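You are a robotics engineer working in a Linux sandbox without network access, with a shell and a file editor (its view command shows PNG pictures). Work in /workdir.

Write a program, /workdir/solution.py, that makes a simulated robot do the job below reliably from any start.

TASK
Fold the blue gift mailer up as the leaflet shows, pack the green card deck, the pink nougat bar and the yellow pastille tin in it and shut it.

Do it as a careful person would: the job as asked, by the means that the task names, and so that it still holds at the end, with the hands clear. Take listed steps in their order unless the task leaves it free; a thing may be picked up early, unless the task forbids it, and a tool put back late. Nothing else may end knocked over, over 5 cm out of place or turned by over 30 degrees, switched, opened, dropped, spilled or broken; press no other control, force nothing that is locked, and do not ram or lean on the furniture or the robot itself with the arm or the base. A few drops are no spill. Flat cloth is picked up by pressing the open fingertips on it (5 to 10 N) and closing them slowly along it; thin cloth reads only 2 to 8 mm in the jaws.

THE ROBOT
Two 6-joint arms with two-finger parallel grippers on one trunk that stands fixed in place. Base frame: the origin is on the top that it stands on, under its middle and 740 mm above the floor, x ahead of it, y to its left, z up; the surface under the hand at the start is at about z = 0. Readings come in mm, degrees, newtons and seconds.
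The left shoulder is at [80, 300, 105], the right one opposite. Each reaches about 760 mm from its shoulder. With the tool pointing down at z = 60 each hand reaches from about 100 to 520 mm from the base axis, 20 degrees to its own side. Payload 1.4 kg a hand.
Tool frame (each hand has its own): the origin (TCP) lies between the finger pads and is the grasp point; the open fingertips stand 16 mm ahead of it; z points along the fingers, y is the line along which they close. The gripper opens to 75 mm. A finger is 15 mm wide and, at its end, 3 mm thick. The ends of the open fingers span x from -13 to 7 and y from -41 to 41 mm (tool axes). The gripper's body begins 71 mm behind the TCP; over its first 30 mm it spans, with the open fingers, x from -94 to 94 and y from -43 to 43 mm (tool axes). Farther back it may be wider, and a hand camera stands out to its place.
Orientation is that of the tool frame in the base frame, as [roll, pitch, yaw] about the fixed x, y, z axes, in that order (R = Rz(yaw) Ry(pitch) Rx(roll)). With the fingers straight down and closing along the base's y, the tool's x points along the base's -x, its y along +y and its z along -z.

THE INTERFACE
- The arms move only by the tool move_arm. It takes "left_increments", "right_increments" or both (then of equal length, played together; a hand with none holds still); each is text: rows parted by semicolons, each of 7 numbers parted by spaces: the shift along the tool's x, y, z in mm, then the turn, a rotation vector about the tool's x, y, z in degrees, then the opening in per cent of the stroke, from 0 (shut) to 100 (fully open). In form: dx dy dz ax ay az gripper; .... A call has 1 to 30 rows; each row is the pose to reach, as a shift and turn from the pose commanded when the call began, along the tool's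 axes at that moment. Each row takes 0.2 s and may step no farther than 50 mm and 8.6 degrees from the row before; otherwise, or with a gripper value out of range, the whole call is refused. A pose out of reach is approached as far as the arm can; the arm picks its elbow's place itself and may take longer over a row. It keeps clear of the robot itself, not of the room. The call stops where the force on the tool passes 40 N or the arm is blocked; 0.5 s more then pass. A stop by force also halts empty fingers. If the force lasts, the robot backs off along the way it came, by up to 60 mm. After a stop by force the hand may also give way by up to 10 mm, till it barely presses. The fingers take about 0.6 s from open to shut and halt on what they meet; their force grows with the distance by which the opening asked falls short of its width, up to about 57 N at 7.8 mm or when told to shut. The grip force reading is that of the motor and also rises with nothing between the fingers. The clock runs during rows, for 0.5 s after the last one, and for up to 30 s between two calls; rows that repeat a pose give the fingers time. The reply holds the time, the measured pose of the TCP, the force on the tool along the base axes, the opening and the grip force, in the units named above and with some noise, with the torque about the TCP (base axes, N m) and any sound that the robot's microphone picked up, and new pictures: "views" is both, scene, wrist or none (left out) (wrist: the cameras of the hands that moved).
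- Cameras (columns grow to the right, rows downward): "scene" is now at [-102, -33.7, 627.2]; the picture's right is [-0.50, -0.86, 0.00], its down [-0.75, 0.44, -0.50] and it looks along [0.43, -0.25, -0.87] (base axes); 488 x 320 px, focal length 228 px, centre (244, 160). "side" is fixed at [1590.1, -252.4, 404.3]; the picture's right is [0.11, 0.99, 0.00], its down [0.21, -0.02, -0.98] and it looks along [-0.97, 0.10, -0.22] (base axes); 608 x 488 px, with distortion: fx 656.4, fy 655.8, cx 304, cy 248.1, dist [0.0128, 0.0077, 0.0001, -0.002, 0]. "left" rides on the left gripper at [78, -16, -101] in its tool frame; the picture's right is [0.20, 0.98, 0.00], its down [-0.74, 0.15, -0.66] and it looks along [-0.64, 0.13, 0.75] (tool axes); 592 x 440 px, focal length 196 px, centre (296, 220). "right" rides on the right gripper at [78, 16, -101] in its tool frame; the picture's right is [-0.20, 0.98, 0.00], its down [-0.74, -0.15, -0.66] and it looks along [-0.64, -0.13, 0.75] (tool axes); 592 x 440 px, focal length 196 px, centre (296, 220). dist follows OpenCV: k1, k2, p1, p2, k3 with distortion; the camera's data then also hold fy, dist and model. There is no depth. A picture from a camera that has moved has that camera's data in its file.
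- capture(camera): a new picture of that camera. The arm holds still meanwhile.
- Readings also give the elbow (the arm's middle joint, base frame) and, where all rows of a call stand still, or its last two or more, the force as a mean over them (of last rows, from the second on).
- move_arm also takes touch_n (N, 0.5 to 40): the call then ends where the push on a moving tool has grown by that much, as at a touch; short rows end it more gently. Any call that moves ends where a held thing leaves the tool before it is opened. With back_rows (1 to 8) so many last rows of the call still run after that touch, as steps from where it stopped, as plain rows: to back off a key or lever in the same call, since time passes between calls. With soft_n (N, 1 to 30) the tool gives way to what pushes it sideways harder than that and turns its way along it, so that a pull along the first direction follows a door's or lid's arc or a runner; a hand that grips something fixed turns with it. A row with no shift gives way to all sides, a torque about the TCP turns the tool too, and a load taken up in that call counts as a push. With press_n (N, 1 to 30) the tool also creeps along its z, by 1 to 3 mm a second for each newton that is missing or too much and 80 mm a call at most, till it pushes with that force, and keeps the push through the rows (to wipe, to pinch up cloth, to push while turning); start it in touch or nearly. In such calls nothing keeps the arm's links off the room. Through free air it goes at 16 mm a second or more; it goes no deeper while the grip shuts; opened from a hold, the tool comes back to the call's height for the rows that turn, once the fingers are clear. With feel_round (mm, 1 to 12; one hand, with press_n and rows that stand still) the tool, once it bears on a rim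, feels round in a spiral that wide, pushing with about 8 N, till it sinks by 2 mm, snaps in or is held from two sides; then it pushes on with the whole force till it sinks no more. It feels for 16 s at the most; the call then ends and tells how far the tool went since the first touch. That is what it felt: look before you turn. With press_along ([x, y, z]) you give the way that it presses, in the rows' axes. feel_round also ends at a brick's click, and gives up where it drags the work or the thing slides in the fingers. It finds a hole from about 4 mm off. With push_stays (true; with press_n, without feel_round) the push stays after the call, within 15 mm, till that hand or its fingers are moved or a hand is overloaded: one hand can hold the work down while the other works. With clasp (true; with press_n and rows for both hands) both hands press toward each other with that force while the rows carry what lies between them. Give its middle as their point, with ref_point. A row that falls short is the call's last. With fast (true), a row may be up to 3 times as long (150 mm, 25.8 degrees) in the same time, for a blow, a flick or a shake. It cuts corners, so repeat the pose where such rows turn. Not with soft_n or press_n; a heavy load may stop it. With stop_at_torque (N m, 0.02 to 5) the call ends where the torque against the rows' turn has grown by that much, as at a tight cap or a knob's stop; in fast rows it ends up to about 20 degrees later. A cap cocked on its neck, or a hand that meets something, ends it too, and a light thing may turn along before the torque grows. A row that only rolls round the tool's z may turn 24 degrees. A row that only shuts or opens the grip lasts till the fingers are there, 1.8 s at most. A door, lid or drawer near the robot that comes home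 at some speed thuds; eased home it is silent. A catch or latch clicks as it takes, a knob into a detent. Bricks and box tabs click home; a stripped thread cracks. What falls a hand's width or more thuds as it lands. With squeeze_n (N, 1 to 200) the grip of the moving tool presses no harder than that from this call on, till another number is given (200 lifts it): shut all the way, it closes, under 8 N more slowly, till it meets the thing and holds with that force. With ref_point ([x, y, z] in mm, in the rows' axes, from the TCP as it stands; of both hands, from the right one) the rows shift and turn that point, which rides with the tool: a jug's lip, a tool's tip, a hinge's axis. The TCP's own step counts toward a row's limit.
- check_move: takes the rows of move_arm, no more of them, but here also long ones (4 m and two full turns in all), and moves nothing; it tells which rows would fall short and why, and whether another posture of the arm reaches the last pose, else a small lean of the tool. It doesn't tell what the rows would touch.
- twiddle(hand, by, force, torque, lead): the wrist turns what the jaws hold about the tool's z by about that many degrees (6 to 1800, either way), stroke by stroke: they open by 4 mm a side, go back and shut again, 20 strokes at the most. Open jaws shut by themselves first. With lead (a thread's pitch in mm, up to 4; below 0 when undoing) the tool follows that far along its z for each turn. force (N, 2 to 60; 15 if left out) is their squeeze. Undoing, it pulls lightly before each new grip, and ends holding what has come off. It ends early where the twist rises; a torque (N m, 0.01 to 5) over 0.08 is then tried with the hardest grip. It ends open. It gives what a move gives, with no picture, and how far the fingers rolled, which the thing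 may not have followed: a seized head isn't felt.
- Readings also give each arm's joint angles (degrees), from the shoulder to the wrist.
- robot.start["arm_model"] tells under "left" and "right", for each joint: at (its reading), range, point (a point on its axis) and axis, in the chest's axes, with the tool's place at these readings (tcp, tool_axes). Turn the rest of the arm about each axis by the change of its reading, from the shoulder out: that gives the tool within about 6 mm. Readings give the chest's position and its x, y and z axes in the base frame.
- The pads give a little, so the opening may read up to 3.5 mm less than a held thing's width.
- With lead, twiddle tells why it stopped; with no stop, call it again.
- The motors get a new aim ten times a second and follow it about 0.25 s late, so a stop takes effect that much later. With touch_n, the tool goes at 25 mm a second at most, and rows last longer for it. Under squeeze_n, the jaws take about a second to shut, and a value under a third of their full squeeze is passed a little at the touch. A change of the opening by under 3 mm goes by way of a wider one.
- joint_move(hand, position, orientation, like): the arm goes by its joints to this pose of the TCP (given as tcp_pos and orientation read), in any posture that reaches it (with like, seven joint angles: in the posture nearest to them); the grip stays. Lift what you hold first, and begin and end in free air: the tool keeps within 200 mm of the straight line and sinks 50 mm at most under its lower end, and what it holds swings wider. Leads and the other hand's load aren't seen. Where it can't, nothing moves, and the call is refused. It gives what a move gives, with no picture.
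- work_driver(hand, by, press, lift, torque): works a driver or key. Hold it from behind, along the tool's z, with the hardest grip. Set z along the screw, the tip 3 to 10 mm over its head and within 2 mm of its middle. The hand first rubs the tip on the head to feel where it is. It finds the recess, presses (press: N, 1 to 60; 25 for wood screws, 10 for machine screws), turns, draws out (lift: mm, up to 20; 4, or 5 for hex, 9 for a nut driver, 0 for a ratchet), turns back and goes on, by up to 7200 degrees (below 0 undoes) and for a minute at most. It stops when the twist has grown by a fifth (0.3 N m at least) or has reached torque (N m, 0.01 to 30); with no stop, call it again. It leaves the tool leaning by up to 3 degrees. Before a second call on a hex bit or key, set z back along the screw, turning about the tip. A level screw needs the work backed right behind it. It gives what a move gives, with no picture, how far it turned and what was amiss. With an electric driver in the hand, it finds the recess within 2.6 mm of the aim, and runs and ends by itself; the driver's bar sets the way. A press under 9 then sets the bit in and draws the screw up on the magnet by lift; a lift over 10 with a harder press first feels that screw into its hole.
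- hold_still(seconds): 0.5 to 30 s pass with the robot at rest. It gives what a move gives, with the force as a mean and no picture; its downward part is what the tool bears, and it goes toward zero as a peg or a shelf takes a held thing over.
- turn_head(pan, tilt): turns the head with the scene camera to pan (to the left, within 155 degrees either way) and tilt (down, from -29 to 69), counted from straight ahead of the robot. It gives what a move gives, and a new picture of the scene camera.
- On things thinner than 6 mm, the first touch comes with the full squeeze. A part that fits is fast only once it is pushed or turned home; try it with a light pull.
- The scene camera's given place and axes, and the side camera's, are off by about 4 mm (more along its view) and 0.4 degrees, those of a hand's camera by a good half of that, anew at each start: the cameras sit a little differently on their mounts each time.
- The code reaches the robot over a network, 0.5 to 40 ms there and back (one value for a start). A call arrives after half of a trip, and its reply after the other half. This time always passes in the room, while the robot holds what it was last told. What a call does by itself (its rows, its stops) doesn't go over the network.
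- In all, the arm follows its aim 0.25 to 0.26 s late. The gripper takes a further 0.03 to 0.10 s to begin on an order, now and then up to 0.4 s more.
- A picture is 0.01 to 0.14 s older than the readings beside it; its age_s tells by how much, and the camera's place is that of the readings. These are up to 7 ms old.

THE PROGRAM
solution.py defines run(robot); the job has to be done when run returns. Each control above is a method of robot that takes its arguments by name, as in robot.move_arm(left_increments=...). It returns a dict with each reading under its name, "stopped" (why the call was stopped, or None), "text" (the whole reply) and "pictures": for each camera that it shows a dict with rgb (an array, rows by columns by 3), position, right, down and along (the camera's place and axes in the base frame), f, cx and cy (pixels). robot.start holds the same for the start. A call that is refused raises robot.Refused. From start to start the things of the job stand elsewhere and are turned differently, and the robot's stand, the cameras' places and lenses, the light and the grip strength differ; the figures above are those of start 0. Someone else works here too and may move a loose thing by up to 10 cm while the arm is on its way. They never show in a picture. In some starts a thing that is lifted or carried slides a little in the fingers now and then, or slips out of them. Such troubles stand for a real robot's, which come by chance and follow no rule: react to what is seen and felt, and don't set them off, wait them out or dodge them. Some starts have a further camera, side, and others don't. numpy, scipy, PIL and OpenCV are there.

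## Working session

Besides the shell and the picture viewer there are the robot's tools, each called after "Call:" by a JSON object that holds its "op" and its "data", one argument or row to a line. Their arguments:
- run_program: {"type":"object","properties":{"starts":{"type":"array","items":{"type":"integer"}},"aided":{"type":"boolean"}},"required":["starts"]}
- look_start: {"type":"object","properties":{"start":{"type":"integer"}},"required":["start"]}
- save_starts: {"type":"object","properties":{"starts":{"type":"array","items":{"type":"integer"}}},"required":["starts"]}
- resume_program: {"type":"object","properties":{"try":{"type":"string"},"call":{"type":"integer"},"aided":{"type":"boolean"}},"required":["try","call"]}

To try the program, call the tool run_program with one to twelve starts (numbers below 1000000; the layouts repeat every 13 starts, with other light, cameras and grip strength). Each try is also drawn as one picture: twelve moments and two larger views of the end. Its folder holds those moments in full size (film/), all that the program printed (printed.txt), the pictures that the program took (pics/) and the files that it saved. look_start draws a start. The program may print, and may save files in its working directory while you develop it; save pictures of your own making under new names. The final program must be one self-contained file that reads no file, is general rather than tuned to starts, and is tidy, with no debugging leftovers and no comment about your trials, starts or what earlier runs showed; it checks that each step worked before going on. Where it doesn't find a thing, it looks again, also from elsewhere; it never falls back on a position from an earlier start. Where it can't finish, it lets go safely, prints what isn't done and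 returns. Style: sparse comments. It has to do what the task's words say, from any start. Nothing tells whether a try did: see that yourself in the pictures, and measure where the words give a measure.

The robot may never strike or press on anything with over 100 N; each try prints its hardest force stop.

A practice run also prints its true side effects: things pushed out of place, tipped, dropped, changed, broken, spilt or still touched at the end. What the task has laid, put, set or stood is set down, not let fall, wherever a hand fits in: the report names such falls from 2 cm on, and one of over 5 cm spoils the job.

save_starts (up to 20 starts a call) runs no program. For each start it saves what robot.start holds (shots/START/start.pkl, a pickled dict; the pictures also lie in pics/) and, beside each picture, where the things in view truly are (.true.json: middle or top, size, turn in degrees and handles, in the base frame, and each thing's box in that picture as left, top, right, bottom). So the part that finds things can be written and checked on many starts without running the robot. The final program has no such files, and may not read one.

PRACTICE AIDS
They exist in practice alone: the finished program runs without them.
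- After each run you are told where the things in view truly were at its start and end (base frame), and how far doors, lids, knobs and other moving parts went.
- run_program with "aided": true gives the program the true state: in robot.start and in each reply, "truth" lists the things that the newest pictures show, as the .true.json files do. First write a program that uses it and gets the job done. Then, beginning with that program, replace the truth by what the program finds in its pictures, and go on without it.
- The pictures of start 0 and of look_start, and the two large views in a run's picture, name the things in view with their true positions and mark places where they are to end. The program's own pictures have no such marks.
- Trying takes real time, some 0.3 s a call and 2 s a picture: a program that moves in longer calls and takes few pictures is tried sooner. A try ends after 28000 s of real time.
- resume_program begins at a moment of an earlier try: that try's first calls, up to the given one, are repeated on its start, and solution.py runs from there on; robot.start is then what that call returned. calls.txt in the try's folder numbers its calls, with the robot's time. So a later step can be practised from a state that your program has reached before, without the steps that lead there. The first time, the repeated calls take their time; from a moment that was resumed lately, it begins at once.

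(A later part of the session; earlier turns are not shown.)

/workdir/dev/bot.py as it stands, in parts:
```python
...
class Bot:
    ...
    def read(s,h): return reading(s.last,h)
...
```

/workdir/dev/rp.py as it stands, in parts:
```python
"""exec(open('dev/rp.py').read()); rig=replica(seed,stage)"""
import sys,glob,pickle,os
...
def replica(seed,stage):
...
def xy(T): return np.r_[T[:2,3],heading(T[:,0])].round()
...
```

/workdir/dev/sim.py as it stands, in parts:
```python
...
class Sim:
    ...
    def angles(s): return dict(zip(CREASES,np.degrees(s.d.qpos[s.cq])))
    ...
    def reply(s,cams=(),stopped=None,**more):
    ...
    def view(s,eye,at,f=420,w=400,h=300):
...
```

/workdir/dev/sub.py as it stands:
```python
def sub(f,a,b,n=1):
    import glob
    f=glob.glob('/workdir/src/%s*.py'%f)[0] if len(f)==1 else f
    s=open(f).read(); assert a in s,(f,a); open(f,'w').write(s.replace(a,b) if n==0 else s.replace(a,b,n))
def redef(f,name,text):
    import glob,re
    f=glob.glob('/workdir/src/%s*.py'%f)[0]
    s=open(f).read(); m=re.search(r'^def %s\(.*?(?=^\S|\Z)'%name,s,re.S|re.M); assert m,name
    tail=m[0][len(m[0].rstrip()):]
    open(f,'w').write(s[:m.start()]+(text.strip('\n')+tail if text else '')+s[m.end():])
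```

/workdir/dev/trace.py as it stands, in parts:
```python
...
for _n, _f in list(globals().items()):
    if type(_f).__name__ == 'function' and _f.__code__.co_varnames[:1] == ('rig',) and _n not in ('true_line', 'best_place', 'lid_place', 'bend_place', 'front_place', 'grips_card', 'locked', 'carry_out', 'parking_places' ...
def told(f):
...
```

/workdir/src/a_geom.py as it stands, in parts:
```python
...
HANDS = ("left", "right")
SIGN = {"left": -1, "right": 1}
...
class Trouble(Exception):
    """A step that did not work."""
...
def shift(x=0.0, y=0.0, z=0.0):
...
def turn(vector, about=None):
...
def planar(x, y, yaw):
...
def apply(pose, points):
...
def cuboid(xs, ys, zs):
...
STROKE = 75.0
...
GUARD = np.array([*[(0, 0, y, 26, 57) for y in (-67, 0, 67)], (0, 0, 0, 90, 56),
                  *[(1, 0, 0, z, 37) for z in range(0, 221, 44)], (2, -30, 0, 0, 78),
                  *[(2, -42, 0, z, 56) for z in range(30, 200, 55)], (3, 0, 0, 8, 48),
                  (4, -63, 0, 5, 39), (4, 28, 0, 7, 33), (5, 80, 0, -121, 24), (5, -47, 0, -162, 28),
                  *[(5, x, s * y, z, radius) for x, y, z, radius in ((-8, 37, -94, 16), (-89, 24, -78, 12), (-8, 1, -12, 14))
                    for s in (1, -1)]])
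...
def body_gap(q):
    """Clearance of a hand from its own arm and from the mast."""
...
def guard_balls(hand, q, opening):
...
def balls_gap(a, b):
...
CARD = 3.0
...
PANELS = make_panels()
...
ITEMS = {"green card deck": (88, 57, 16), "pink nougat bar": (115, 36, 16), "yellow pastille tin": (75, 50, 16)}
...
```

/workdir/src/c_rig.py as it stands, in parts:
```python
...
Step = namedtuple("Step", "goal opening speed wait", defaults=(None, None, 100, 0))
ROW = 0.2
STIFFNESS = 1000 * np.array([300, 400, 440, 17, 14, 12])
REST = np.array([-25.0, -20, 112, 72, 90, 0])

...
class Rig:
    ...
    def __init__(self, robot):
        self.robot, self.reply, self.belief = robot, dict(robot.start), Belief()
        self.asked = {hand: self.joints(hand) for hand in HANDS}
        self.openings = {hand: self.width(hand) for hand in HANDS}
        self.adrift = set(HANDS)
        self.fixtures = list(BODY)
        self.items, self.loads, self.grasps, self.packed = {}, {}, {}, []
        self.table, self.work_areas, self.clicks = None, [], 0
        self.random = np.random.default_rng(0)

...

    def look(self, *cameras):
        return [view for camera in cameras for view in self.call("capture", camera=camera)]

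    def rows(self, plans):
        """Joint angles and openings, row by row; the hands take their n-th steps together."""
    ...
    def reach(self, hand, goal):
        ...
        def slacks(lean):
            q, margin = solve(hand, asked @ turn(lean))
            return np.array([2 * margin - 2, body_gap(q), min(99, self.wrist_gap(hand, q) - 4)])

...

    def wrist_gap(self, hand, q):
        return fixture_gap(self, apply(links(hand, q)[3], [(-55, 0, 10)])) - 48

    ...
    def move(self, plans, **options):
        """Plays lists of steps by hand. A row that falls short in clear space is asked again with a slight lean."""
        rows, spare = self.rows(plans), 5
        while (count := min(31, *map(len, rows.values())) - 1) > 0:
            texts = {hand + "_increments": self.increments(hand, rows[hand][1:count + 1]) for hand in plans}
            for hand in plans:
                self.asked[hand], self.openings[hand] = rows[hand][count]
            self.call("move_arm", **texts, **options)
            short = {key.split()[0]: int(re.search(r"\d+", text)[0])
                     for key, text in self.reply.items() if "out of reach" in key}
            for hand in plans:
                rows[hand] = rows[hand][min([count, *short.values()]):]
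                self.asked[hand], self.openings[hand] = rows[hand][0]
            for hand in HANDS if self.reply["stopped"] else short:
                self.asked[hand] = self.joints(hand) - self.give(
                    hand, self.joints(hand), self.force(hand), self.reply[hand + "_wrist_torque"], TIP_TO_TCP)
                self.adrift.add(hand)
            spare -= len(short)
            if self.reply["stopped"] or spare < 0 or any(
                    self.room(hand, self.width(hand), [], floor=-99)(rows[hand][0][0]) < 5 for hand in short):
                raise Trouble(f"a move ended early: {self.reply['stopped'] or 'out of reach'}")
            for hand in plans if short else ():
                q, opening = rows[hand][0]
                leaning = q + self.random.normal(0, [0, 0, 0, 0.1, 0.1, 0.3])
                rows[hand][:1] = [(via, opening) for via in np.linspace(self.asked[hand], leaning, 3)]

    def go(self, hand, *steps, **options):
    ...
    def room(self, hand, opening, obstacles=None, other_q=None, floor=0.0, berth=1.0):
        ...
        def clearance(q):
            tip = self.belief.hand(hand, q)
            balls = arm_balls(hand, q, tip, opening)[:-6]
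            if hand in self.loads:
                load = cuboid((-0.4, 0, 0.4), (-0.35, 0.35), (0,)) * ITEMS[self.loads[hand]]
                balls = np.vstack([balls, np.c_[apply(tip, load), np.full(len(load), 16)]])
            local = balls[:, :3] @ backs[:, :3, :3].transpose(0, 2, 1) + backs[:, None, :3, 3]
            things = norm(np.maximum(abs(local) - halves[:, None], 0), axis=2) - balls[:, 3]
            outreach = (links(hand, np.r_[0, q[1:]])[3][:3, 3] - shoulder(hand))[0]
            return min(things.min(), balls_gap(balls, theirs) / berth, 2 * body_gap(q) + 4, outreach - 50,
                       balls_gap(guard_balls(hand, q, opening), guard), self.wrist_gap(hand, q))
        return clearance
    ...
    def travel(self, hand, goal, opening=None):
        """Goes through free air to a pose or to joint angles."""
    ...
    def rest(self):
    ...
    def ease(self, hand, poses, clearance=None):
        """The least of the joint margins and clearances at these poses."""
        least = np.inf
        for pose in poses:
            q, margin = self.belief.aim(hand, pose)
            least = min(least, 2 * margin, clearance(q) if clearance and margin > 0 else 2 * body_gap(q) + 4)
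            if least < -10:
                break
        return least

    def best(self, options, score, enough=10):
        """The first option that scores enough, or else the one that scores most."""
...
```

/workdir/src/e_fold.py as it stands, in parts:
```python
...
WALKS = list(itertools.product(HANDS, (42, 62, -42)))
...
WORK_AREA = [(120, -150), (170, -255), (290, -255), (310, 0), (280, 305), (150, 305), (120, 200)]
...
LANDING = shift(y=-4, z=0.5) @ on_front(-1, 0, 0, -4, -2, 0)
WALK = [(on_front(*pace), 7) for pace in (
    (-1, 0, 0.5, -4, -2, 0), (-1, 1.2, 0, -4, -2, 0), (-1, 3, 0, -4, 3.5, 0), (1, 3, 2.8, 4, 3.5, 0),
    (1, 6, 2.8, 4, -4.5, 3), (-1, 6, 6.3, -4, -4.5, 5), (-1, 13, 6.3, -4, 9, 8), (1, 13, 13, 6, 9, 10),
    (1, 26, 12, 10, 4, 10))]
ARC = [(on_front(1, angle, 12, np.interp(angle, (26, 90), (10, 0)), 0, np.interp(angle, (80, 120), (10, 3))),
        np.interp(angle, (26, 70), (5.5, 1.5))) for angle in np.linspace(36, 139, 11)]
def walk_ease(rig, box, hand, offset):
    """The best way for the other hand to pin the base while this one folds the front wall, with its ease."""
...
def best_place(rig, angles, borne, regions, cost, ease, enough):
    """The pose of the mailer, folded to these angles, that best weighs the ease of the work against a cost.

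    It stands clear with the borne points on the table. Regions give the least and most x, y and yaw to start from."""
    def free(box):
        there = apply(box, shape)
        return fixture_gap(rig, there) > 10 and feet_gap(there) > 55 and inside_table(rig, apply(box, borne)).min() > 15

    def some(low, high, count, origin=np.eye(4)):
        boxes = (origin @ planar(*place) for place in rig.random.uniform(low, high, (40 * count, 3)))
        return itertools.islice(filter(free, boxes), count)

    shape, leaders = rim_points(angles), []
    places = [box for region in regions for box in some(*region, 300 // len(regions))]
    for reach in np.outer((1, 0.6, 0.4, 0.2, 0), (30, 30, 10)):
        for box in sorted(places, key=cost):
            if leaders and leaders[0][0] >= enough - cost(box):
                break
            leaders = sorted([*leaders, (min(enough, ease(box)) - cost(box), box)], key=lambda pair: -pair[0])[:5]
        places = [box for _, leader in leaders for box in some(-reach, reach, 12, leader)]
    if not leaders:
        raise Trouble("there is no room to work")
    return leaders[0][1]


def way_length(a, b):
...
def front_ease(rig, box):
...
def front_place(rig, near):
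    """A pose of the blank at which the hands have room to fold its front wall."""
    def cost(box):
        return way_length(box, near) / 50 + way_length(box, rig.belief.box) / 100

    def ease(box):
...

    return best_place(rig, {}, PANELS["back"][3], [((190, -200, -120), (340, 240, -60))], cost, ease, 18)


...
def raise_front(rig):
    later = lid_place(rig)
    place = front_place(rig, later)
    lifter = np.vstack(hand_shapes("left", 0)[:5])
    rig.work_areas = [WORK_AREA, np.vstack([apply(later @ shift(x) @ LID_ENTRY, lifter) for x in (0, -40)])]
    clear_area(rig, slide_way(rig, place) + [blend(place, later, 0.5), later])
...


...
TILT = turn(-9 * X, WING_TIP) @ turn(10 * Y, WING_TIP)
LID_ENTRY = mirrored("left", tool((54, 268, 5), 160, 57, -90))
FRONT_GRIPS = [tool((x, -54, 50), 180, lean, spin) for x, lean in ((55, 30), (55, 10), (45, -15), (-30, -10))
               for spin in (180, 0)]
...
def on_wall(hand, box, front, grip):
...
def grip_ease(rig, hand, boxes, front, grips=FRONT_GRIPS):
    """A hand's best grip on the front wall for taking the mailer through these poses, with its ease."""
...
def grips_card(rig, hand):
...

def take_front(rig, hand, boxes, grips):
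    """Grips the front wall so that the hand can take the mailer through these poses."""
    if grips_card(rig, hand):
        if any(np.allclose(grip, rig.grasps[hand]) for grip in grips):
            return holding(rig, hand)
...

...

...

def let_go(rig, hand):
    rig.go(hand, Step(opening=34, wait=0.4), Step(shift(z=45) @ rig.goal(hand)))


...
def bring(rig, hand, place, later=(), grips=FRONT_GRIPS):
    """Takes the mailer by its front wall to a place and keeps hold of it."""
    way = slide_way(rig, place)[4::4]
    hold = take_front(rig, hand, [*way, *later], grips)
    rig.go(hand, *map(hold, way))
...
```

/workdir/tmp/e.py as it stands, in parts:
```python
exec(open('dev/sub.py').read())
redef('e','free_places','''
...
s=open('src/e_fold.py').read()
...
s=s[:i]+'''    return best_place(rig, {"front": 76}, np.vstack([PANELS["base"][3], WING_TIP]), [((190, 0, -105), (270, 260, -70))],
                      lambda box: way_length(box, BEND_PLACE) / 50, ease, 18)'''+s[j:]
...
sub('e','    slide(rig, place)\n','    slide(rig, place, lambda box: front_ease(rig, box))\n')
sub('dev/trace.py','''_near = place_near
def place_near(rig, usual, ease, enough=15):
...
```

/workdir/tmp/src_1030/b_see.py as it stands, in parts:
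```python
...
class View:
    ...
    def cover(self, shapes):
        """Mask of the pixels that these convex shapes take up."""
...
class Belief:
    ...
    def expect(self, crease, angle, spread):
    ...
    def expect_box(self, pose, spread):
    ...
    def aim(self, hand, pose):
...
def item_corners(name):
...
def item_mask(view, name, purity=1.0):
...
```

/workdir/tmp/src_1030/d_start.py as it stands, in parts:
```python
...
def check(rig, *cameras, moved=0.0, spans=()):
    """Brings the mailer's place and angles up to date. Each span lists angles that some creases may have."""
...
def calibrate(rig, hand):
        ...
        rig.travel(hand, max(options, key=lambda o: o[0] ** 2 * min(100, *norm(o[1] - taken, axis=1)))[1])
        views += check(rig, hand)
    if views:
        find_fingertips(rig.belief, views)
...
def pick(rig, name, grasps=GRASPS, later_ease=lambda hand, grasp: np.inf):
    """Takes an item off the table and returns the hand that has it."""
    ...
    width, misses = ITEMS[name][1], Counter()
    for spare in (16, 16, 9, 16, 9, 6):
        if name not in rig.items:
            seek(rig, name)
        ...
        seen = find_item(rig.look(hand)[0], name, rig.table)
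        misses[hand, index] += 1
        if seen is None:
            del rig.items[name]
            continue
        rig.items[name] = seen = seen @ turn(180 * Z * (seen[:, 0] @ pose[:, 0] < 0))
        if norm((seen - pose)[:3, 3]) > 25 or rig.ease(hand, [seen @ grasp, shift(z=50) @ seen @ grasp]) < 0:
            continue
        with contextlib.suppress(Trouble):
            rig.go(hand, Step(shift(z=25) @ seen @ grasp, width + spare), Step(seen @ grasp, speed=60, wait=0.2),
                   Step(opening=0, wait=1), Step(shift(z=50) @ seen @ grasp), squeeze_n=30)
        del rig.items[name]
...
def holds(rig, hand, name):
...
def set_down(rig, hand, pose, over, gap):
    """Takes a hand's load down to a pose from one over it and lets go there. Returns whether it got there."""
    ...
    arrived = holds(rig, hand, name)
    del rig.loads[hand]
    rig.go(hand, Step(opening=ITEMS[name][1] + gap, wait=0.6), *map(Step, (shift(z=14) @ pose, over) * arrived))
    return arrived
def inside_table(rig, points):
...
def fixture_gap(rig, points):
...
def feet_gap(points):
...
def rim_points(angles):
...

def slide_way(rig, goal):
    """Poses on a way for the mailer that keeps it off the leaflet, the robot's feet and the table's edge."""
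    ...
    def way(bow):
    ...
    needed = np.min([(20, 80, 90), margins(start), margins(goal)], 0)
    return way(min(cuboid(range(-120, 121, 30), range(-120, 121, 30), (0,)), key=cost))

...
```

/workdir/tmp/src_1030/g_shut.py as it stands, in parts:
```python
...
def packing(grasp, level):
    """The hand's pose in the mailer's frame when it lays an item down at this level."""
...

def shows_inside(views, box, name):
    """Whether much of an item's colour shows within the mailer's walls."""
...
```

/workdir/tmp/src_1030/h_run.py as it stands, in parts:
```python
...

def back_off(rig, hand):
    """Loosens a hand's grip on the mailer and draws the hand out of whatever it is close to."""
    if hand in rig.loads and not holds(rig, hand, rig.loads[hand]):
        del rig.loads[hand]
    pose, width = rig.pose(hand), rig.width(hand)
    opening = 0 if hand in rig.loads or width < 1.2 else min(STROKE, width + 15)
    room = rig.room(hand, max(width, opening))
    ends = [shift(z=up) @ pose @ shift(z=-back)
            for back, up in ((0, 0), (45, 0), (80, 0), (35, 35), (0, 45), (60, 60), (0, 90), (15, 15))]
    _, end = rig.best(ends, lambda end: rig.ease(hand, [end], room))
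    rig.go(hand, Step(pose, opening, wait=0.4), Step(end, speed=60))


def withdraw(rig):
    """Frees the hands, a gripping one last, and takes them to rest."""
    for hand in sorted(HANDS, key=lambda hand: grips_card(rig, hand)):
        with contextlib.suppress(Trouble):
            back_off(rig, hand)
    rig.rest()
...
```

```bash
cd /workdir && sed -n 1,20p src/a_geom.py; sed -n 60,217p src/g_shut.py
```

```text
"""Folds the blue gift mailer, packs the deck, the nougat bar and the tin in it and shuts it.

Lengths are in mm, angles in degrees and poses are 4 x 4 matrices. A hand's pose is that of the
point between its fingertips. The mailer's frame lies under the middle of its base, with x towards
its right wall and y towards its lid.
"""
import contextlib
import itertools
import re
from collections import Counter, namedtuple

import cv2
import numpy as np
from numpy.linalg import inv, norm
from scipy import ndimage
from scipy.optimize import minimize
from scipy.spatial.transform import Rotation

X, Y, Z = np.eye(3)
HANDS = ("left", "right")

# ---------------------------------------------------------------- shutting

# Flaps bent no farther than needed press on the walls from inside, which keeps the lid shut.
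WING_BEND, TUCK_BEND = 94, 118
LOWERED = 56
OVER_WING, WING_GRIP, LID_GRIP = (shift(0, 127, PIVOT) @ turn(-90 * X) @ tool((x, 0, z), 180, 63, 180)
                                  for x, z in ((122, 105), (120, 56), (68, 52)))


def spanning(a, b, azimuth, lean):
    """Pose and opening of a hand with its fingertips at two points, leaning as nearly as it can in this way."""
    across = (a - b) / norm(a - b)
    side = np.cross(across, tool(a, azimuth, lean)[:3, 2])
    pose = shift(*(a + b) / 2)
    pose[:3, :3] = np.c_[side / norm(side), across, np.cross(side / norm(side), across)]
    return pose, norm(a - b)


def on_wing(angles, angle, grip):
    return fold({**angles, "right wing": angle})["right wing"] @ grip


def grip_wings(rig, hands, grip):
    """These hands grip their wings. Returns a function that gives a hand's pose for an angle of its wing."""
    belief = rig.belief

    def pose(hand, angle=None, spot=grip):
        angle = belief.angles[f"{hand} wing"] if angle is None else angle
        return belief.box @ mirrored(hand, on_wing(belief.angles, angle, spot))

    move_to_packing(rig, 4)
    for hand in sorted(HANDS, key=lambda hand: norm((rig.goal(hand) - belief.box)[:2, 3])):
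        rig.travel(hand, pose(hand, spot=OVER_WING), 40)
    check(rig, *hands, "scene", moved=2)
    rig.move({hand: [*[Step(pose(hand, spot=spot), speed=80) for spot in (OVER_WING, WING_GRIP, grip)],
                     Step(opening=0, wait=0.6)] for hand in hands}, squeeze_n=40)
    if not all(grips_card(rig, hand) for hand in hands):
        raise Trouble("a hand missed its wing")
    return pose


def on_tuck(angles, angle):
    return against(["tuck"], {**angles, "tuck": angle}, (-25, 281), tool((0, 0, 0), 180, 57, 250))


def fold_tuck(rig):
    """The right hand bends the tuck while the left one grips the lid together with its flat wing."""
    belief = rig.belief

    def pose(angle):
        return belief.box @ on_tuck(belief.angles, angle)

    held = grip_wings(rig, ["left"], LID_GRIP)
    belief.expect("left wing", 0, 2)
    start = belief.angles["tuck"]
    rig.travel("right", shift(*-20 * belief.panels()["tuck"][:3, 2]) @ pose(start), 0)
    check(rig, "right", moved=1)
    rig.go("right", *[Step(pose(angle), speed=80) for angle in np.linspace(start, TUCK_BEND, 9)], Step(wait=3),
           *[Step(pose(angle)) for angle in (100, 75, 50)], Step(shift(z=25) @ pose(50)))
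    rig.go("left", Step(opening=20, wait=0.4), Step(held("left", 0, WING_GRIP)), Step(held("left", 0, OVER_WING), 40))
    belief.expect("lid", belief.angles["lid"], 4)
    gauge(rig, "tuck", (0, 100), "scene", *HANDS)


def fold_wings(rig):
    """Each hand turns its wing while the other one keeps the mailer in place."""
    belief, pose = rig.belief, grip_wings(rig, HANDS, WING_GRIP)
    for hand in HANDS:
        rig.go(hand, *[Step(pose(hand, angle)) for angle in np.linspace(belief.angles[f"{hand} wing"], WING_BEND, 6)],
               Step(wait=3), *[Step(pose(hand, angle)) for angle in (78, 64, 50)])
    rig.move({hand: [Step(opening=30, wait=0.4), Step(pose(hand, 50, OVER_WING))] for hand in HANDS})
    belief.expect("lid", belief.angles["lid"], 3)
    check(rig, *HANDS, "scene", moved=4, spans=[span(f"{hand} wing", 0, 80) for hand in HANDS])


def guiding(back, lid, wing=106, spot=119, off=1):
    """The right hand with one fingertip on a spot of its wing and the other that far behind the lid."""
    panels = fold({"back": back, "lid": lid, "right wing": wing})
    return spanning(apply(panels["lid"], (60 + 2 * off, 224 - off, -2 - off)),
                    apply(panels["right wing"], (spot, 187, -1)), 158 + lid / 4, 50)


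def lower_lid(rig):
    """Both hands hold the wings in while they lower the lid until the side walls keep them.

    The wings are first pushed at their very ends, since more force would slide the light mailer away."""
    belief = rig.belief

    def step(hand, *state):
        pose, opening = guiding(belief.angles["back"], *state)
        return Step(belief.box @ mirrored(hand, pose), min(opening, STROKE), 70)

    def start(hand):
        return step(hand, belief.angles["lid"], min(50, belief.angles[f"{hand} wing"]) - 20, 138, 15)

    move_to_packing(rig, 4)
    for hand in HANDS:
        rig.travel(hand, *start(hand)[:2])
    check(rig, "scene", *HANDS, moved=2)
    lid = belief.angles["lid"]
    states = [*[(lid, wing, 138, 8) for wing in (45, 60, 75, 90, 100)], *zip(np.linspace(lid, LOWERED, 6))]
    rig.move({hand: [start(hand), *[step(hand, *state) for state in states], Step(wait=3)] for hand in HANDS})
    ends = {hand: step(hand, LOWERED - 22, 60, 125, 14) for hand in HANDS}
    rig.move({hand: [step(hand, LOWERED, 80), end, Step(shift(z=30) @ end.goal)] for hand, end in ends.items()})
    for hand in HANDS:
        belief.expect(f"{hand} wing", 88, 1)
    belief.expect("back", 91, 1)
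    gauge(rig, "lid", (0, 60), "scene", *HANDS)


def cornering(angles, lid, tuck):
    """The right hand with a fingertip on either side of the crease between lid and tuck."""
    panels = fold({**angles, "lid": lid, "tuck": tuck})
    return apply(panels["lid"], (8, 193, 0)), apply(panels["tuck"], (8, 271, 0))


def lid_span(wings=(88,)):
    """The ways in which the lid may stand once its flaps are folded."""
    return [{"left wing": left, "right wing": right, "tuck": np.interp(lid, (60, 72), (65, 90)), "lid": lid}
            for left, right, lid in itertools.product(wings, wings, range(0, 93, 4)) if lid < 40 or left == right == 88]


def view_profile(rig, guesses):
    """Measures the lid from low down on both sides, where it shows against the room."""
    for hand in HANDS[::-1]:
        room = rig.room(hand, STROKE)
        poses = [rig.belief.box @ mirrored(hand, turn(bearing * Z) @ tool((190, 0, 35), 180, lean, 180))
                 for lean in (30, 10) for bearing in (0, 15, -15, 30)]
        rig.travel(hand, rig.best(poses, lambda pose: rig.ease(hand, [pose], room))[1], STROKE)
    check(rig, *HANDS, "scene", moved=4, spans=[guesses])


def shut_lid(rig):
    """Pinches the tuck in so that it passes behind the front wall, then pushes the lid home."""
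    belief = rig.belief

    def step(rear, front, speed=50):
        pose, opening = spanning(front, rear, 180, 28)
        return Step(belief.box @ pose, opening, speed)

    def pressing(lid):
        rear = cornering(belief.angles, lid, 90)[0]
        return step(rear, rear - [0, 72, 0])

    def start():
        return step(*cornering(belief.angles, belief.angles["lid"], belief.angles["tuck"]))

    rig.travel("left", REST)
    rig.travel("right", start().goal @ shift(z=-45), STROKE)
    check(rig, "scene", "right", moved=1)
    level, lid = 180 - belief.angles["back"], belief.angles["lid"]
    states = [*np.linspace((lid, belief.angles["tuck"]), (level - 46, 124), 5)[1:], (level - 36, 124), (level - 28, 118)]
    rig.go("right", Step(start().goal, speed=60), *[step(*cornering(belief.angles, *state)) for state in states],
           squeeze_n=10)
    rig.go("right", *[pressing(level - gap) for gap in (24, 16, 8, -2)], Step(wait=4))
    rig.go("right", Step(shift(z=12) @ rig.goal("right"), speed=20), Step(shift(z=70) @ rig.goal("right")))
    view_profile(rig, lid_span())
```

```bash
cd /workdir && python - <<'E'
exec(open('dev/sub.py').read())
sub('a','import re\n','import re\nimport time\n')
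sub('c','''    def look(self, *cameras):
''','''    def look(self, *cameras):
        time.sleep(PICTURE_AGE)
''')
sub('c','ROW = 0.2\n','ROW = 0.2\nPICTURE_AGE = 0.15\n')
sub('c','self.table, self.work_areas, self.clicks = None, [], 0','self.table, self.work_areas, self.clicks, self.caution = None, [], 0, 0')
sub('c','[2 * margin - 2, body_gap(q), min','[2 * margin - 2, body_gap(q) - self.caution, min')
sub('c','''            if self.reply["stopped"] or spare < 0 or any(
                    self.room(hand, self.width(hand), [], floor=-99)(rows[hand][0][0]) < 5 for hand in short):
                raise Trouble(f"a move ended early: {self.reply['stopped'] or 'out of reach'}")
''','''            if self.reply["stopped"]:
                raise Trouble(f"a move ended early: {self.reply['stopped']}")
            for hand in short:
                if spare < 0 or self.room(hand, self.width(hand), [], floor=-99)(rows[hand][0][0]) < 5:
                    self.caution = min(8, self.caution + 3)
                    raise Trouble(f"the {hand} hand fell short of its place")
''')
sub('c','''balls_gap(balls, theirs) / berth, 2 * body_gap(q) + 4, outreach - 50,
                       balls_gap(guard_balls(hand, q, opening), guard), self.wrist_gap(hand, q))''','''balls_gap(balls, theirs) / berth, self.body_room(q), outreach - 50,
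                       balls_gap(guard_balls(hand, q, opening), guard) - self.caution, self.wrist_gap(hand, q))''')
sub('c','else 2 * body_gap(q) + 4)','else self.body_room(q))')
sub('c','''    def wrist_gap(self''','''    def body_room(self, q):
        return 2 * (body_gap(q) - self.caution) + 4

    def wrist_gap(self''')
# start
sub('d','views += check(rig, hand)\n','views += check(rig, hand, "scene")[:1]\n')
sub('d','''    for spare in (16, 16, 9, 16, 9, 6):
        if name not in rig.items:''','''    for spare in (16, 16, 16, 9, 16, 9, 16, 6):
        if name not in rig.items:''')
sub('d','''        misses[hand, index] += 1
        if seen is None:
            del rig.items[name]
            continue
        rig.items[name] = seen = seen @ turn(180 * Z * (seen[:, 0] @ pose[:, 0] < 0))
        if norm((seen - pose)[:3, 3]) > 25 or rig.ease(hand, [seen @ grasp, shift(z=50) @ seen @ grasp]) < 0:
            continue
''','''        if seen is None:
            misses[hand, index] += 1
            del rig.items[name]
            continue
        rig.items[name] = seen = seen @ turn(180 * Z * (seen[:, 0] @ pose[:, 0] < 0))
        if norm((seen - pose)[:3, 3]) > 14:
            continue
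        misses[hand, index] += 1
''')
sub('d','''    del rig.loads[hand]
    rig.go(hand, Step(opening=ITEMS''','''    del rig.loads[hand], rig.grasps[hand]
    rig.go(hand, Step(opening=ITEMS''')
sub('d','def slide_way(rig, goal):','def slide_way(rig, goal, ease=lambda boxes: np.inf):')
sub('d','''    return way(min(cuboid(range(-120, 121, 30), range(-120, 121, 30), (0,)), key=cost))''',
'''    bows = sorted(cuboid(range(-120, 121, 30), range(-120, 121, 30), (0,)), key=cost)[:12]
    return way(min(bows, key=lambda bow: cost(bow) + 8 * max(0, 8 - ease(way(bow)[2:-1:2]))))''')
# fold
sub('e','''    way = slide_way(rig, place)[4::4]
''','''    way = slide_way(rig, place, lambda boxes: grip_ease(rig, hand, boxes, rig.belief.angles["front"], grips)[0])[2::2]
''')
sub('e','''    if grips_card(rig, hand):
        if any(np.allclose''','''    if holds_front(rig, hand):
        if any(np.allclose''')
sub('e','''def take_front(''','''def holds_front(rig, hand):
    return grips_card(rig, hand) and hand in rig.grasps and hand not in rig.loads


def take_front(''')
sub('e','''def let_go(rig, hand):
''','''def let_go(rig, hand):
    rig.grasps.pop(hand, None)
''')
sub('e','''    shape, leaders = rim_points(angles), []
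''','''    def worth(box):
        return min(enough, ease(box), 1.5 * fixture_gap(rig, apply(box, shape)) - 14) - cost(box)

    shape, leaders = rim_points(angles), []
''')
sub('e','(min(enough, ease(box)) - cost(box), box)]','(worth(box), box)]')
redef('g','pack','''def lay_in(rig, name):
    """Lays an item in the mailer on top of those that are there."""
    belief, level = rig.belief, CARD + sum(ITEMS[other][2] for other in rig.packed)
    hand = pick(rig, name)
    grasp = rig.grasps[hand]
    pose = packing(turn(180 * Z * (grasp[0, 0] * SIGN[hand] < 0)) @ grasp, level)
    over = turn(6 * X) @ shift(z=110 - level) @ pose
    rig.travel(hand, belief.box @ over)
    check(rig, "scene", hand, moved=3)
    set_down(rig, hand, belief.box @ pose, belief.box @ over, 8)
    return hand


def pack(rig, name):
    if name in rig.items or not shows_inside(rig, name, "scene"):
        if not shows_inside(rig, name, lay_in(rig, name), "scene"):
            raise Trouble(f"the {name} is not in the mailer")
    rig.packed.append(name)
''')
redef('g','shows_inside','''def shows_inside(rig, name, *cameras):
    """Whether much of an item's colour shows within the mailer's walls."""
    def share(view):
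        within = view.cover([apply(rig.belief.box, cuboid((-80, 80), (-48, 48), (CARD, 60)))]) > view.hidden
        whole = view.cover([apply(rig.belief.box @ shift(z=20), item_corners(name))])
        return (item_mask(view, name) & within).sum() / (whole.sum() + 200)
    return max(map(share, check(rig, *cameras, moved=3))) > 0.2
''')
redef('h','back_off','''def back_off(rig, hand):
    """Loosens a hand's grip on the mailer and draws the hand out of whatever it is close to."""
    belief, pose, width = rig.belief, rig.pose(hand), rig.width(hand)
    if holds_front(rig, hand):
        grip = on_wall(hand, np.eye(4), belief.angles["front"], rig.grasps[hand])
        belief.expect_box(pose @ inv(grip), 10)
        rig.go(hand, Step(belief.box @ grip, speed=60))
        let_go(rig, hand)
        return
    if hand in rig.loads and not holds(rig, hand, rig.loads[hand]):
        del rig.loads[hand], rig.grasps[hand]
    opening = 0 if hand in rig.loads or width < 1.2 else np.clip(width + 15, 30, STROKE)
    room = rig.room(hand, max(width, opening))
    ends = [shift(z=up) @ pose @ shift(z=-back)
            for back, up in ((0, 0), (45, 0), (80, 0), (35, 35), (0, 45), (60, 60), (0, 90), (15, 15))]
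    _, end = rig.best(ends, lambda end: rig.ease(hand, [end], room))
    rig.go(hand, Step(pose, opening, wait=0.4), Step(end, speed=60))
''')
redef('h','withdraw','''def withdraw(rig, spans=()):
    """Frees the hands, a gripping one last, and takes them to rest."""
    for hand in sorted(HANDS, key=lambda hand: grips_card(rig, hand)) * 2:
        with contextlib.suppress(Trouble):
            back_off(rig, hand)
        if hand not in rig.loads:
            rig.grasps.pop(hand, None)
    if rig.table is not None:
        with contextlib.suppress(Trouble):
            check(rig, "scene", *HANDS, moved=8, spans=spans)
    rig.rest()
''')
sub('h','''    withdraw(rig)
    for hand, name''','''    withdraw(rig, stage.spans)
    for hand, name''')
sub('dev/trace.py',"'grips_card',","'grips_card', 'holds_front', 'lay_in',")
E
./mk 6 99 081_start42 moves=1 tries=2;  (nohup ./batch "0 99 tries=2 fmu=.3" 4 11 2 10 >/dev/null 2>&1 &)
```

```text
resume at call 196
```

```bash
cd /workdir && python - <<'E'
exec(open('dev/sub.py').read())
sub('h','grips_card(rig, hand)) * 2:','grips_card(rig, hand)):')
E
sleep 500; ./sum 4 11 2 10; ./br 4 11 2 10
```

```text
4:  
11:  
2:  
10:  
4:
11:
2:
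10:grep: 4/out.txt: No such file or directory
grep: 4/out.txt: No such file or directory
grep: 4/out.txt: No such file or directory
grep: 11/out.txt: No such file or directory
grep: 11/out.txt: No such file or directory
grep: 11/out.txt: No such file or directory
grep: 2/out.txt: No such file or directory
grep: 2/out.txt: No such file or directory
grep: 2/out.txt: No such file or directory
grep: 10/out.txt: No such file or directory
grep: 10/out.txt: No such file or directory
grep: 10/out.txt: No such file or directory
grep: 4/out.txt: No such file or directory
grep: 11/out.txt: No such file or directory
grep: 2/out.txt: No such file or directory
grep: 10/out.txt: No such file or directory
```

```bash
cd /workdir && tail -2 tmp/b4.log; python - <<'E'
exec(open('dev/sub.py').read())
sub('rs',"    s=sim.Sim(seed,**kw)","    s=sim.Sim(seed,**{k:kw.pop(k) for k in('err','mu','mut','jit') if k in kw}); s.__dict__.update(kw)")
E
(nohup ./batch "0 99 tries=2" 4 11 2 10 >/dev/null 2>&1 &) ; sleep 300; ./sum 4 11; ./br 4 11
```

```text
    s=sim.Sim(seed,**kw)
TypeError: Sim.__init__() got an unexpected keyword argument 'fmu'. Did you mean 'mu'?
4: 0 call 31 t49 cpu15 FAILED Trouble('the front wall is out of reach')
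   RETRY [raise_front:135, fold_front:112, travel:266] the right hand fell short of its place
   RETRY [raise_front:135, fold_front:98] the front wall is out of reach
11: 12 call 427 t685 cpu7 
   RETRY [raise_front:135, fold_front:116] the right hand fell short of its place
4:|1 e17 e-26 !r[ 93 39 70 67 90 -78] 65 other -1 e16 e-30 
11:|1 e18 e10 !r[ 88 41 76 64 94 -94] 54 other 2 e20 e10 |2 e19 r(226,197,-84) |3 e14 r(192,37,-80) |4 e18 r(228,-57,-84) e18 r(231,-42,-88) |5 e5 l(204,64,-100) e22 l(230,40,-93) |6 e25 r(248,50,-99) e13 r(252,73,-89) |7 e34 l(247,-29,-94) e21 r(250,-28,-94) |13 
```

```bash
cd /workdir && grep near tmp/s4/out.txt tmp/s11/out.txt | head -8; cat > tmp/t.py <<'E'
exec(open('dev/rp.py').read()); rig=replica(4,1)
shape=rim_points({})
for yaw in(-100,-90,-80,-70):
  for x in (245,265,290,320):
    o=[]
    for y in (150,170,200,230,260):
        box=planar(x,y,yaw); th=apply(box,shape)
        if fixture_gap(rig,th)<10 or feet_gap(th)<50: o.append('L%d F%d'%(fixture_gap(rig,th),feet_gap(th))); continue
        o.append('['+' '.join('%d'%walk_ease(rig,box,*w)[0] for w in WALKS)+'] t%d'%inside_table(rig,apply(box,PANELS['back'][3])).min())
    print(yaw,x,*o)
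E
python tmp/t.py
```

```text
tmp/s4/out.txt:near [210. 187.   0. -90.] 33s ease 17
tmp/s4/out.txt:near [232. 182.   0. -94.] 10s ease -26
tmp/s4/out.txt:near [215. 189.   0. -91.] 35s ease 16
tmp/s4/out.txt:near [237. 197.   0. -98.] 9s ease -30
tmp/s11/out.txt:near [226. 191.   0. -81.] 5s ease 18
tmp/s11/out.txt:near [249. 191.   0. -86.] 15s ease 10
tmp/s11/out.txt:near [227. 194.   0. -82.] 6s ease 20
tmp/s11/out.txt:near [248. 188.   0. -86.] 18s ease 10
-100 245 L0 F84 L0 F79 [-130 -139 -69 -32 -33 -86] t94 [-130 -112 -85 -35 -59 -114] t94 [-102 -86 -106 -62 -43 -142] t94
-100 265 L0 F103 L0 F98 L2 F92 L8 F87 [-105 -90 -114 -66 -47 -146] t74
-100 290 L0 F128 L0 F122 L0 F116 L0 F111 L8 F106
-100 320 L0 F157 L0 F151 L0 F146 L0 F141 L7 F136
-90 245 L0 F70 L0 F62 L0 F60 L0 F58 [-132 -112 -80 -51 -33 -130] t107
-90 265 L0 F88 L0 F82 L0 F80 L0 F78 [-133 -116 -88 -55 -37 -133] t87
-90 290 L0 F111 L0 F107 L0 F105 L0 F103 L9 F103
-90 320 L0 F140 L0 F136 L0 F134 L0 F133 L8 F133
-80 245 L0 F64 L0 F53 L0 F43 L0 F45 L14 F48
-80 265 L0 F81 L0 F72 L0 F63 L0 F65 [-124 -141 -64 -47 -30 -120] t74
-80 290 L0 F103 L0 F96 L0 F88 L0 F90 L7 F92
-80 320 L0 F130 L0 F124 L0 F118 L0 F119 L6 F122
-70 245 L0 F66 L0 F51 L0 F37 L0 F29 L11 F35
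-70 265 L0 F79 L0 F67 L0 F55 L0 F49 [-91 -109 -43 -40 -38 -106] t64
-70 290 L0 F99 L0 F89 L0 F79 L0 F74 [-94 -108 -50 -47 -43 -111] t39
-70 320 L0 F125 L0 F117 L0 F108 L0 F104 L9 F107
```

```bash
cd /workdir && cat > tmp/t.py <<'E'
exec(open('dev/rp.py').read())
for seed in (4,11):
  rig=replica(seed,1); shape=rim_points({}); R=[]; print('start',xy(rig.belief.box))
  for p in rig.random.uniform((190,100,-150),(420,330,10),(9000,3)):
    box=planar(*p); th=apply(box,shape); t=inside_table(rig,apply(box,[[0,55,0]]))[0]
    if fixture_gap(rig,th)<12 or feet_gap(th)<55 or t<50: continue
    e=[walk_ease(rig,box,*w)[0] for w in WALKS]
    if max(e)>5: R.append((int(max(e)),p.round(),WALKS[np.argmax(e)],int(t),int(inside_table(rig,apply(box,PANELS['back'][3])).min()),int(fixture_gap(rig,th))))
  print(len(R))
  for r in sorted(R,key=lambda r:-min(r[0],22)-r[3]/10)[:8]: print(*r)
E
python tmp/t.py; rm -f tmp/a.png; python dev/mont.py tmp/a.png 2 1.2 shots/4/pics/*scene.png shots/11/pics/*scene.png
```

```text
start [130. 131. -69.]
85
19 [ 281.  318. -146.] ('left', 62) 168 53 27
19 [ 296.  315. -149.] ('left', 62) 155 41 19
19 [ 291.  304. -143.] ('left', 62) 155 40 20
19 [ 292.  319. -141.] ('left', 62) 152 37 39
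19 [ 302.  305. -145.] ('left', 62) 146 31 16
19 [ 301.  318. -144.] ('left', 62) 146 31 31
19 [ 307.  308. -147.] ('left', 62) 142 28 16
19 [ 302.  301. -138.] ('left', 62) 141 26 29
start [186. 200. -91.]
40
19 [ 303.  328. -142.] ('left', 62) 193 77 19
18 [ 291.  314. -138.] ('left', 62) 201 86 16
19 [ 304.  328. -139.] ('left', 62) 189 74 28
19 [ 308.  330. -144.] ('left', 62) 189 74 16
19 [ 313.  324. -143.] ('left', 62) 183 68 12
19 [ 316.  324. -142.] ('left', 62) 179 64 16
15 [ 297.  319. -136.] ('left', 62) 194 79 27
19 [ 356.  330. -140.] ('left', 62) 138 23 26
```

View /workdir/tmp/a.png

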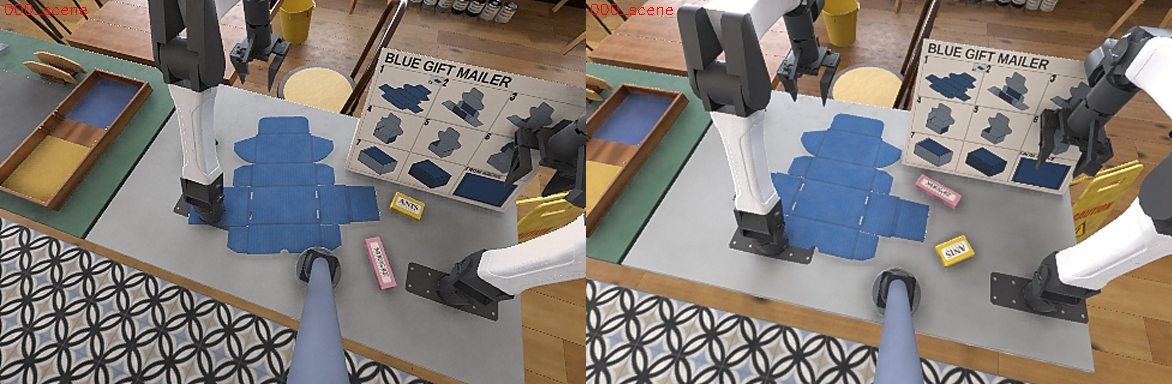

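```bash
cd /workdir && cat > tmp/t.py <<'E'
exec(open('dev/rp.py').read())
rig=replica(4,1); shape=rim_points({})
for p in((232,182,-94),(222,168,-90),(215,160,-88),(222,178,-93)):
    box=planar(*p); th=apply(box,shape); print(p,'L%d F%d'%(fixture_gap(rig,th),feet_gap(th)))
    for off in(62,100):
      o=[]
      for pose,_ in [(shift(z=25) @ LANDING, 0),WALK[0],WALK[4],WALK[-1],ARC[2],ARC[5],ARC[-1]]:
        q,m=rig.belief.aim('right',box@shift(off)@pose); a,b=guard_balls('right',q,44),guard_balls('left',REST,0)
        g=norm(a[:, None, :3] - b[:, :3], axis=2) - a[:, 3:] - b[:, 3]; i,j=np.unravel_index(g.argmin(),g.shape)
        o.append('%d/%d/%d(%d,%d)'%(m,body_gap(q),g.min(),i,j))
      print('  ',off,*o)
print(GUARD[[0,2,4,5,14,15,16,17,18,19,20,21,22,23,24]].tolist())
E
python tmp/t.py; grep -n '"front"' src/a_geom.py | cut -c1-200
```

```text
(232, 182, -94) L11 F55
   62 18/73/-4(25,0) 24/70/-1(25,0) 20/61/-1(25,0) 28/41/0(25,0) 21/62/19(16,7) 17/87/30(16,7) 20/117/49(23,0)
   100 24/37/30(25,0) 30/33/29(23,0) 26/24/33(25,0) 29/4/35(25,0) 26/29/50(25,0) 23/58/58(23,0) 19/94/68(23,0)
(222, 168, -90) L7 F41
   62 23/44/16(25,0) 28/41/18(25,0) 25/32/18(25,0) 25/12/20(25,0) 25/37/34(25,0) 21/66/48(16,7) 16/101/55(23,0)
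   100 27/9/53(25,0) 33/4/54(25,0) 29/-4/55(25,0) 26/-23/58(25,0) 26/7/67(25,0) 25/42/76(23,0) 15/83/79(23,0)
(215, 160, -88) L7 F37
   62 25/29/28(25,0) 30/25/29(25,0) 27/16/30(25,0) 24/-2/32(25,0) 25/23/42(25,0) 23/54/58(16,7) 15/92/59(23,0)
   100 29/-4/65(25,0) 34/-11/66(25,0) 28/-20/67(21,0) 24/-38/70(25,0) 25/-3/77(25,0) 23/33/86(23,0) 13/76/86(23,0)
(222, 178, -93) L11 F44
   62 20/65/0(25,0) 25/62/1(25,0) 22/53/1(25,0) 28/33/3(25,0) 22/53/20(25,0) 18/78/31(16,7) 20/108/47(23,0)
   100 25/29/35(25,0) 30/24/37(25,0) 27/15/38(25,0) 29/-4/40(25,0) 26/19/51(25,0) 23/49/63(23,0) 19/85/68(23,0)
[[0, 0, -67, 26, 57], [0, 0, 67, 26, 57], [1, 0, 0, 0, 37], [1, 0, 0, 44, 37], [2, -42, 0, 195, 56], [3, 0, 0, 8, 48], [4, -63, 0, 5, 39], [4, 28, 0, 7, 33], [5, 80, 0, -121, 24], [5, -47, 0, -162, 28], [5, -8, 37, -94, 16], [5, -8, -37, -94, 16], [5, -89, 24, -78, 12], [5, -89, -24, -78, 12], [5, -8, 1, -12, 14]]
203:              "front": ("base", (0, -54), -X, whole([(90, -127), (90, -54)])),
209:                ("front ear", "front", [(x, -y) for x, y in ear[::-1]]),
```

```bash
cd /workdir && python - <<'E'
exec(open('dev/sub.py').read())
sub('e','''    return best_place(rig, {}, PANELS["back"][3], [((190, -200, -120), (340, 240, -60))], cost, ease, 18)''',
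'''    regions = [((190, -200, -120), (340, 240, -60))] * 4 + [((250, 250, -150), (330, 330, -120))]
    return best_place(rig, {}, PANELS["back"][3], regions, cost, ease, 18)''')
sub('e','''    rig.work_areas = [WORK_AREA, np.vstack([apply(later @ shift(x) @ LID_ENTRY, lifter) for x in (0, -40)])]''',
'''    rig.work_areas = [WORK_AREA, apply(place @ shift(y=-30), PANELS["front"][3]),
                      np.vstack([apply(later @ shift(x) @ LID_ENTRY, lifter) for x in (0, -40)])]''')
E
./batch "1 99 tries=2" 4 11; ./sum 4 11 2 10; W=900 ./br 4 11 2 10; grep 'near\|slide' tmp/s4/out.txt tmp/s11/out.txt | grep -B2 slide
```

```text
4:  FAILED Trouble('the front wall is out of reach')
   RETRY [raise_front:137, fold_front:99] the front wall is out of reach
   RETRY [raise_front:137, fold_front:99] the front wall is out of reach
11: 16 call 488 t804 cpu1 ALL DONE
   RETRY [raise_front:137, fold_front:117] the right hand fell short of its place
2: 16 call 413 t702 cpu3 ALL DONE
10: 16 call 424 t706 cpu3 ALL DONE
4:|1 e17 e-25 e12 e-23 
11:|1 e18 e10 !r[ 88 41 76 64 94 -94] 55 other 0 e20 e8 |2 e19 r(227,196,-82) |3 e15 r(195,38,-80) |4 e18 r(228,-56,-84) e17 r(229,-40,-88) |5 e6 l(201,76,-99) e15 l(228,40,-92) |6 e26 r(251,44,-101) e13 r(257,74,-90) |7 e33 l(247,-29,-94) e26 r(252,-29,-95) |8 e31 l(245,-10,-89) |16 
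2:|1 e18 e18 |2 e19 r(213,34,-76) |4 e18 r(225,-56,-83) e20 r(231,-39,-88) |5 e8 l(212,71,-101) e17 l(227,40,-92) |6 e25 r(255,50,-106) e15 r(273,59,-93) |7 e36 l(249,-28,-95) e18 r(248,-25,-95) |8 e28 l(250,11,-92) |16 
10:|1 e19 e18 |2 e19 r(213,97,-78) |3 e19 r(196,37,-79) |4 e17 r(229,-57,-85) e15 r(230,-42,-88) |5 e3 l(215,67,-102) e18 l(230,39,-92) |6 e27 r(251,49,-100) e15 r(254,67,-91) |7 e28 l(249,-29,-94) e19 r(253,-27,-95) |8 e27 l(239,-5,-90) |16 
tmp/s4/out.txt:near [210. 187.   0. -90.] 32s ease 17
tmp/s4/out.txt:near [ 267.  285.    0. -124.] 14s ease -25
tmp/s4/out.txt:> slide [ 267.  285.    0. -124.]  call 44 t80
tmp/s4/out.txt:near [206. 181.   0. -89.] 30s ease 12
tmp/s4/out.txt:near [232. 180.   0. -94.] 14s ease -23
tmp/s4/out.txt:> slide [232. 180.   0. -94.]  call 82 t121
tmp/s11/out.txt:near [226. 191.   0. -81.] 5s ease 18
tmp/s11/out.txt:near [249. 191.   0. -86.] 18s ease 10
tmp/s11/out.txt:> slide [249. 191.   0. -86.]  call 45 t80
tmp/s11/out.txt:near [227. 194.   0. -82.] 6s ease 20
tmp/s11/out.txt:near [248. 191.   0. -85.] 16s ease 8
tmp/s11/out.txt:> slide [248. 191.   0. -85.]  call 111 t155
```

```bash
cd /workdir && cat > tmp/t.py <<'E'
exec(open('dev/rp.py').read())
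rig=replica(4,1); shape=rim_points({}); near=planar(210,187,-90)
for p in((295,312,-143),(281,318,-146),(290,300,-135),(275,295,-135)):
    box=planar(*p); th=apply(box,shape); print(p,'L%d F%d'%(fixture_gap(rig,th),feet_gap(th)),int(front_ease(rig,box)),way_length(box,near)/50+way_length(box,rig.belief.box)/100)
    for h in HANDS: print('  ',h,[int(grip_ease(rig,h,[box],76,[g])[0]) for g in FRONT_GRIPS])
for h in HANDS: print('  ',h,[int(grip_ease(rig,h,[near,near@TILT],76,[g])[0]) for g in FRONT_GRIPS])
rig.belief.expect_box(planar(295,312,-143),1); rig.belief.expect('front',76,1); shape=rim_points(rig.belief.angles)
for b in slide_way(rig,near)[::2]: print(xy(b),'L%d F%d'%(fixture_gap(rig,apply(b,shape)),feet_gap(apply(b,shape))),[[int(grip_ease(rig,h,[b],76,[g])[0]) for g in FRONT_GRIPS[::2]] for h in HANDS])
E
python tmp/t.py; sed -n '/> slide/,/fold_front/p' tmp/s4/out.txt | grep 'fit\|hits' | cut -c1-150 | head -12
```

```text
(295, 312, -143) L27 F61 19 6.552397138127381
   left [-111, -11, -122, 26, -105, 59, -100, 16]
   right [-120, -55, -187, -123, -264, -209, -310, -248]
(281, 318, -146) L28 F55 19 6.580747025277367
   left [-103, -11, -111, 24, -122, 53, -118, -4]
   right [-135, -75, -197, -137, -269, -218, -313, -255]
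(290, 300, -135) L36 F58 16 5.9767090446172855
   left [-123, -1, -107, 32, -76, 59, -45, 15]
   right [-82, -52, -156, -85, -243, -182, -292, -224]
(275, 295, -135) L30 F43 17 5.652252873465839
   left [-122, 1, -109, 32, -77, 44, -69, 3]
   right [-77, -49, -150, -80, -235, -175, -283, -217]
   left [-73, -80, -36, -65, -42, -69, 11, -92]
   right [40, -96, 23, -109, -48, -122, -102, -123]
[ 295.  312. -143.] L27 F81 [[-111, -122, -105, -100], [-120, -187, -264, -310]]
[ 284.  296. -136.] L28 F92 [[-122, -109, -79, -52], [-83, -155, -240, -288]]
[ 274.  281. -130.] L30 F106 [[-114, -92, -45, -44], [-47, -124, -214, -264]]
[ 263.  265. -123.] L25 F117 [[-102, -71, -2, -2], [-12, -93, -188, -240]]
[ 252.  250. -116.] L21 F118 [[-89, -46, -1, 5], [0, -62, -161, -214]]
[ 242.  234. -110.] L19 F119 [[-73, -11, 11, 20], [6, -31, -134, -187]]
[ 231.  218. -103.] L20 F113 [[-53, -8, 2, 17], [17, -18, -105, -160]]
[221. 203. -97.] L24 F99 [[-36, -22, 0, 6], [25, 6, -77, -131]]
[210. 187. -90.] L21 F79 [[-73, -36, -42, 23], [40, 23, -48, -102]]
 fit 48 lr 0.98 box [129.9 130.6 -69.4] t0 l[0.8 0.7 1.1] r[-0.5  0.7  0.7]
 fit 57 slr 0.97 box [ 225.   273.1 -106.3] t0 l[ 0.4  1.4 -0.3] r[-1.3 -0.   0.1]
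 fit 61 lr 0.99 box [ 224.9  273.1 -106.3] t0 r[-1.3  0.2  0.1]
 fit 70 slr 1.00 box [ 265.9  287.7 -122.1] t0 r[-1.  -0.6 -0.1]
  hits {'Lfin-back': 47, 'Rfin-right inner': 25, 'Lfin-left inner': 22}
 fit 86 lr 0.99 box [ 265.9  287.7 -122.1] t0 r[-1.5 -0.2  0.3]
 fit 95 slr 0.93 box [230.9 193.4 -97. ] t0 r[-1.1  0.7 -0.3]
 fit 99 lr 0.94 box [230.9 193.4 -97. ] t0 r[-1.1  0.5 -0.1]
 fit 109 slr 0.94 box [231.8 182.3 -94.3] t0 r[-1.1  0.6 -0.3]
  hits {'Lfin-left inner': 21, 'Rfin-right inner': 24}
```

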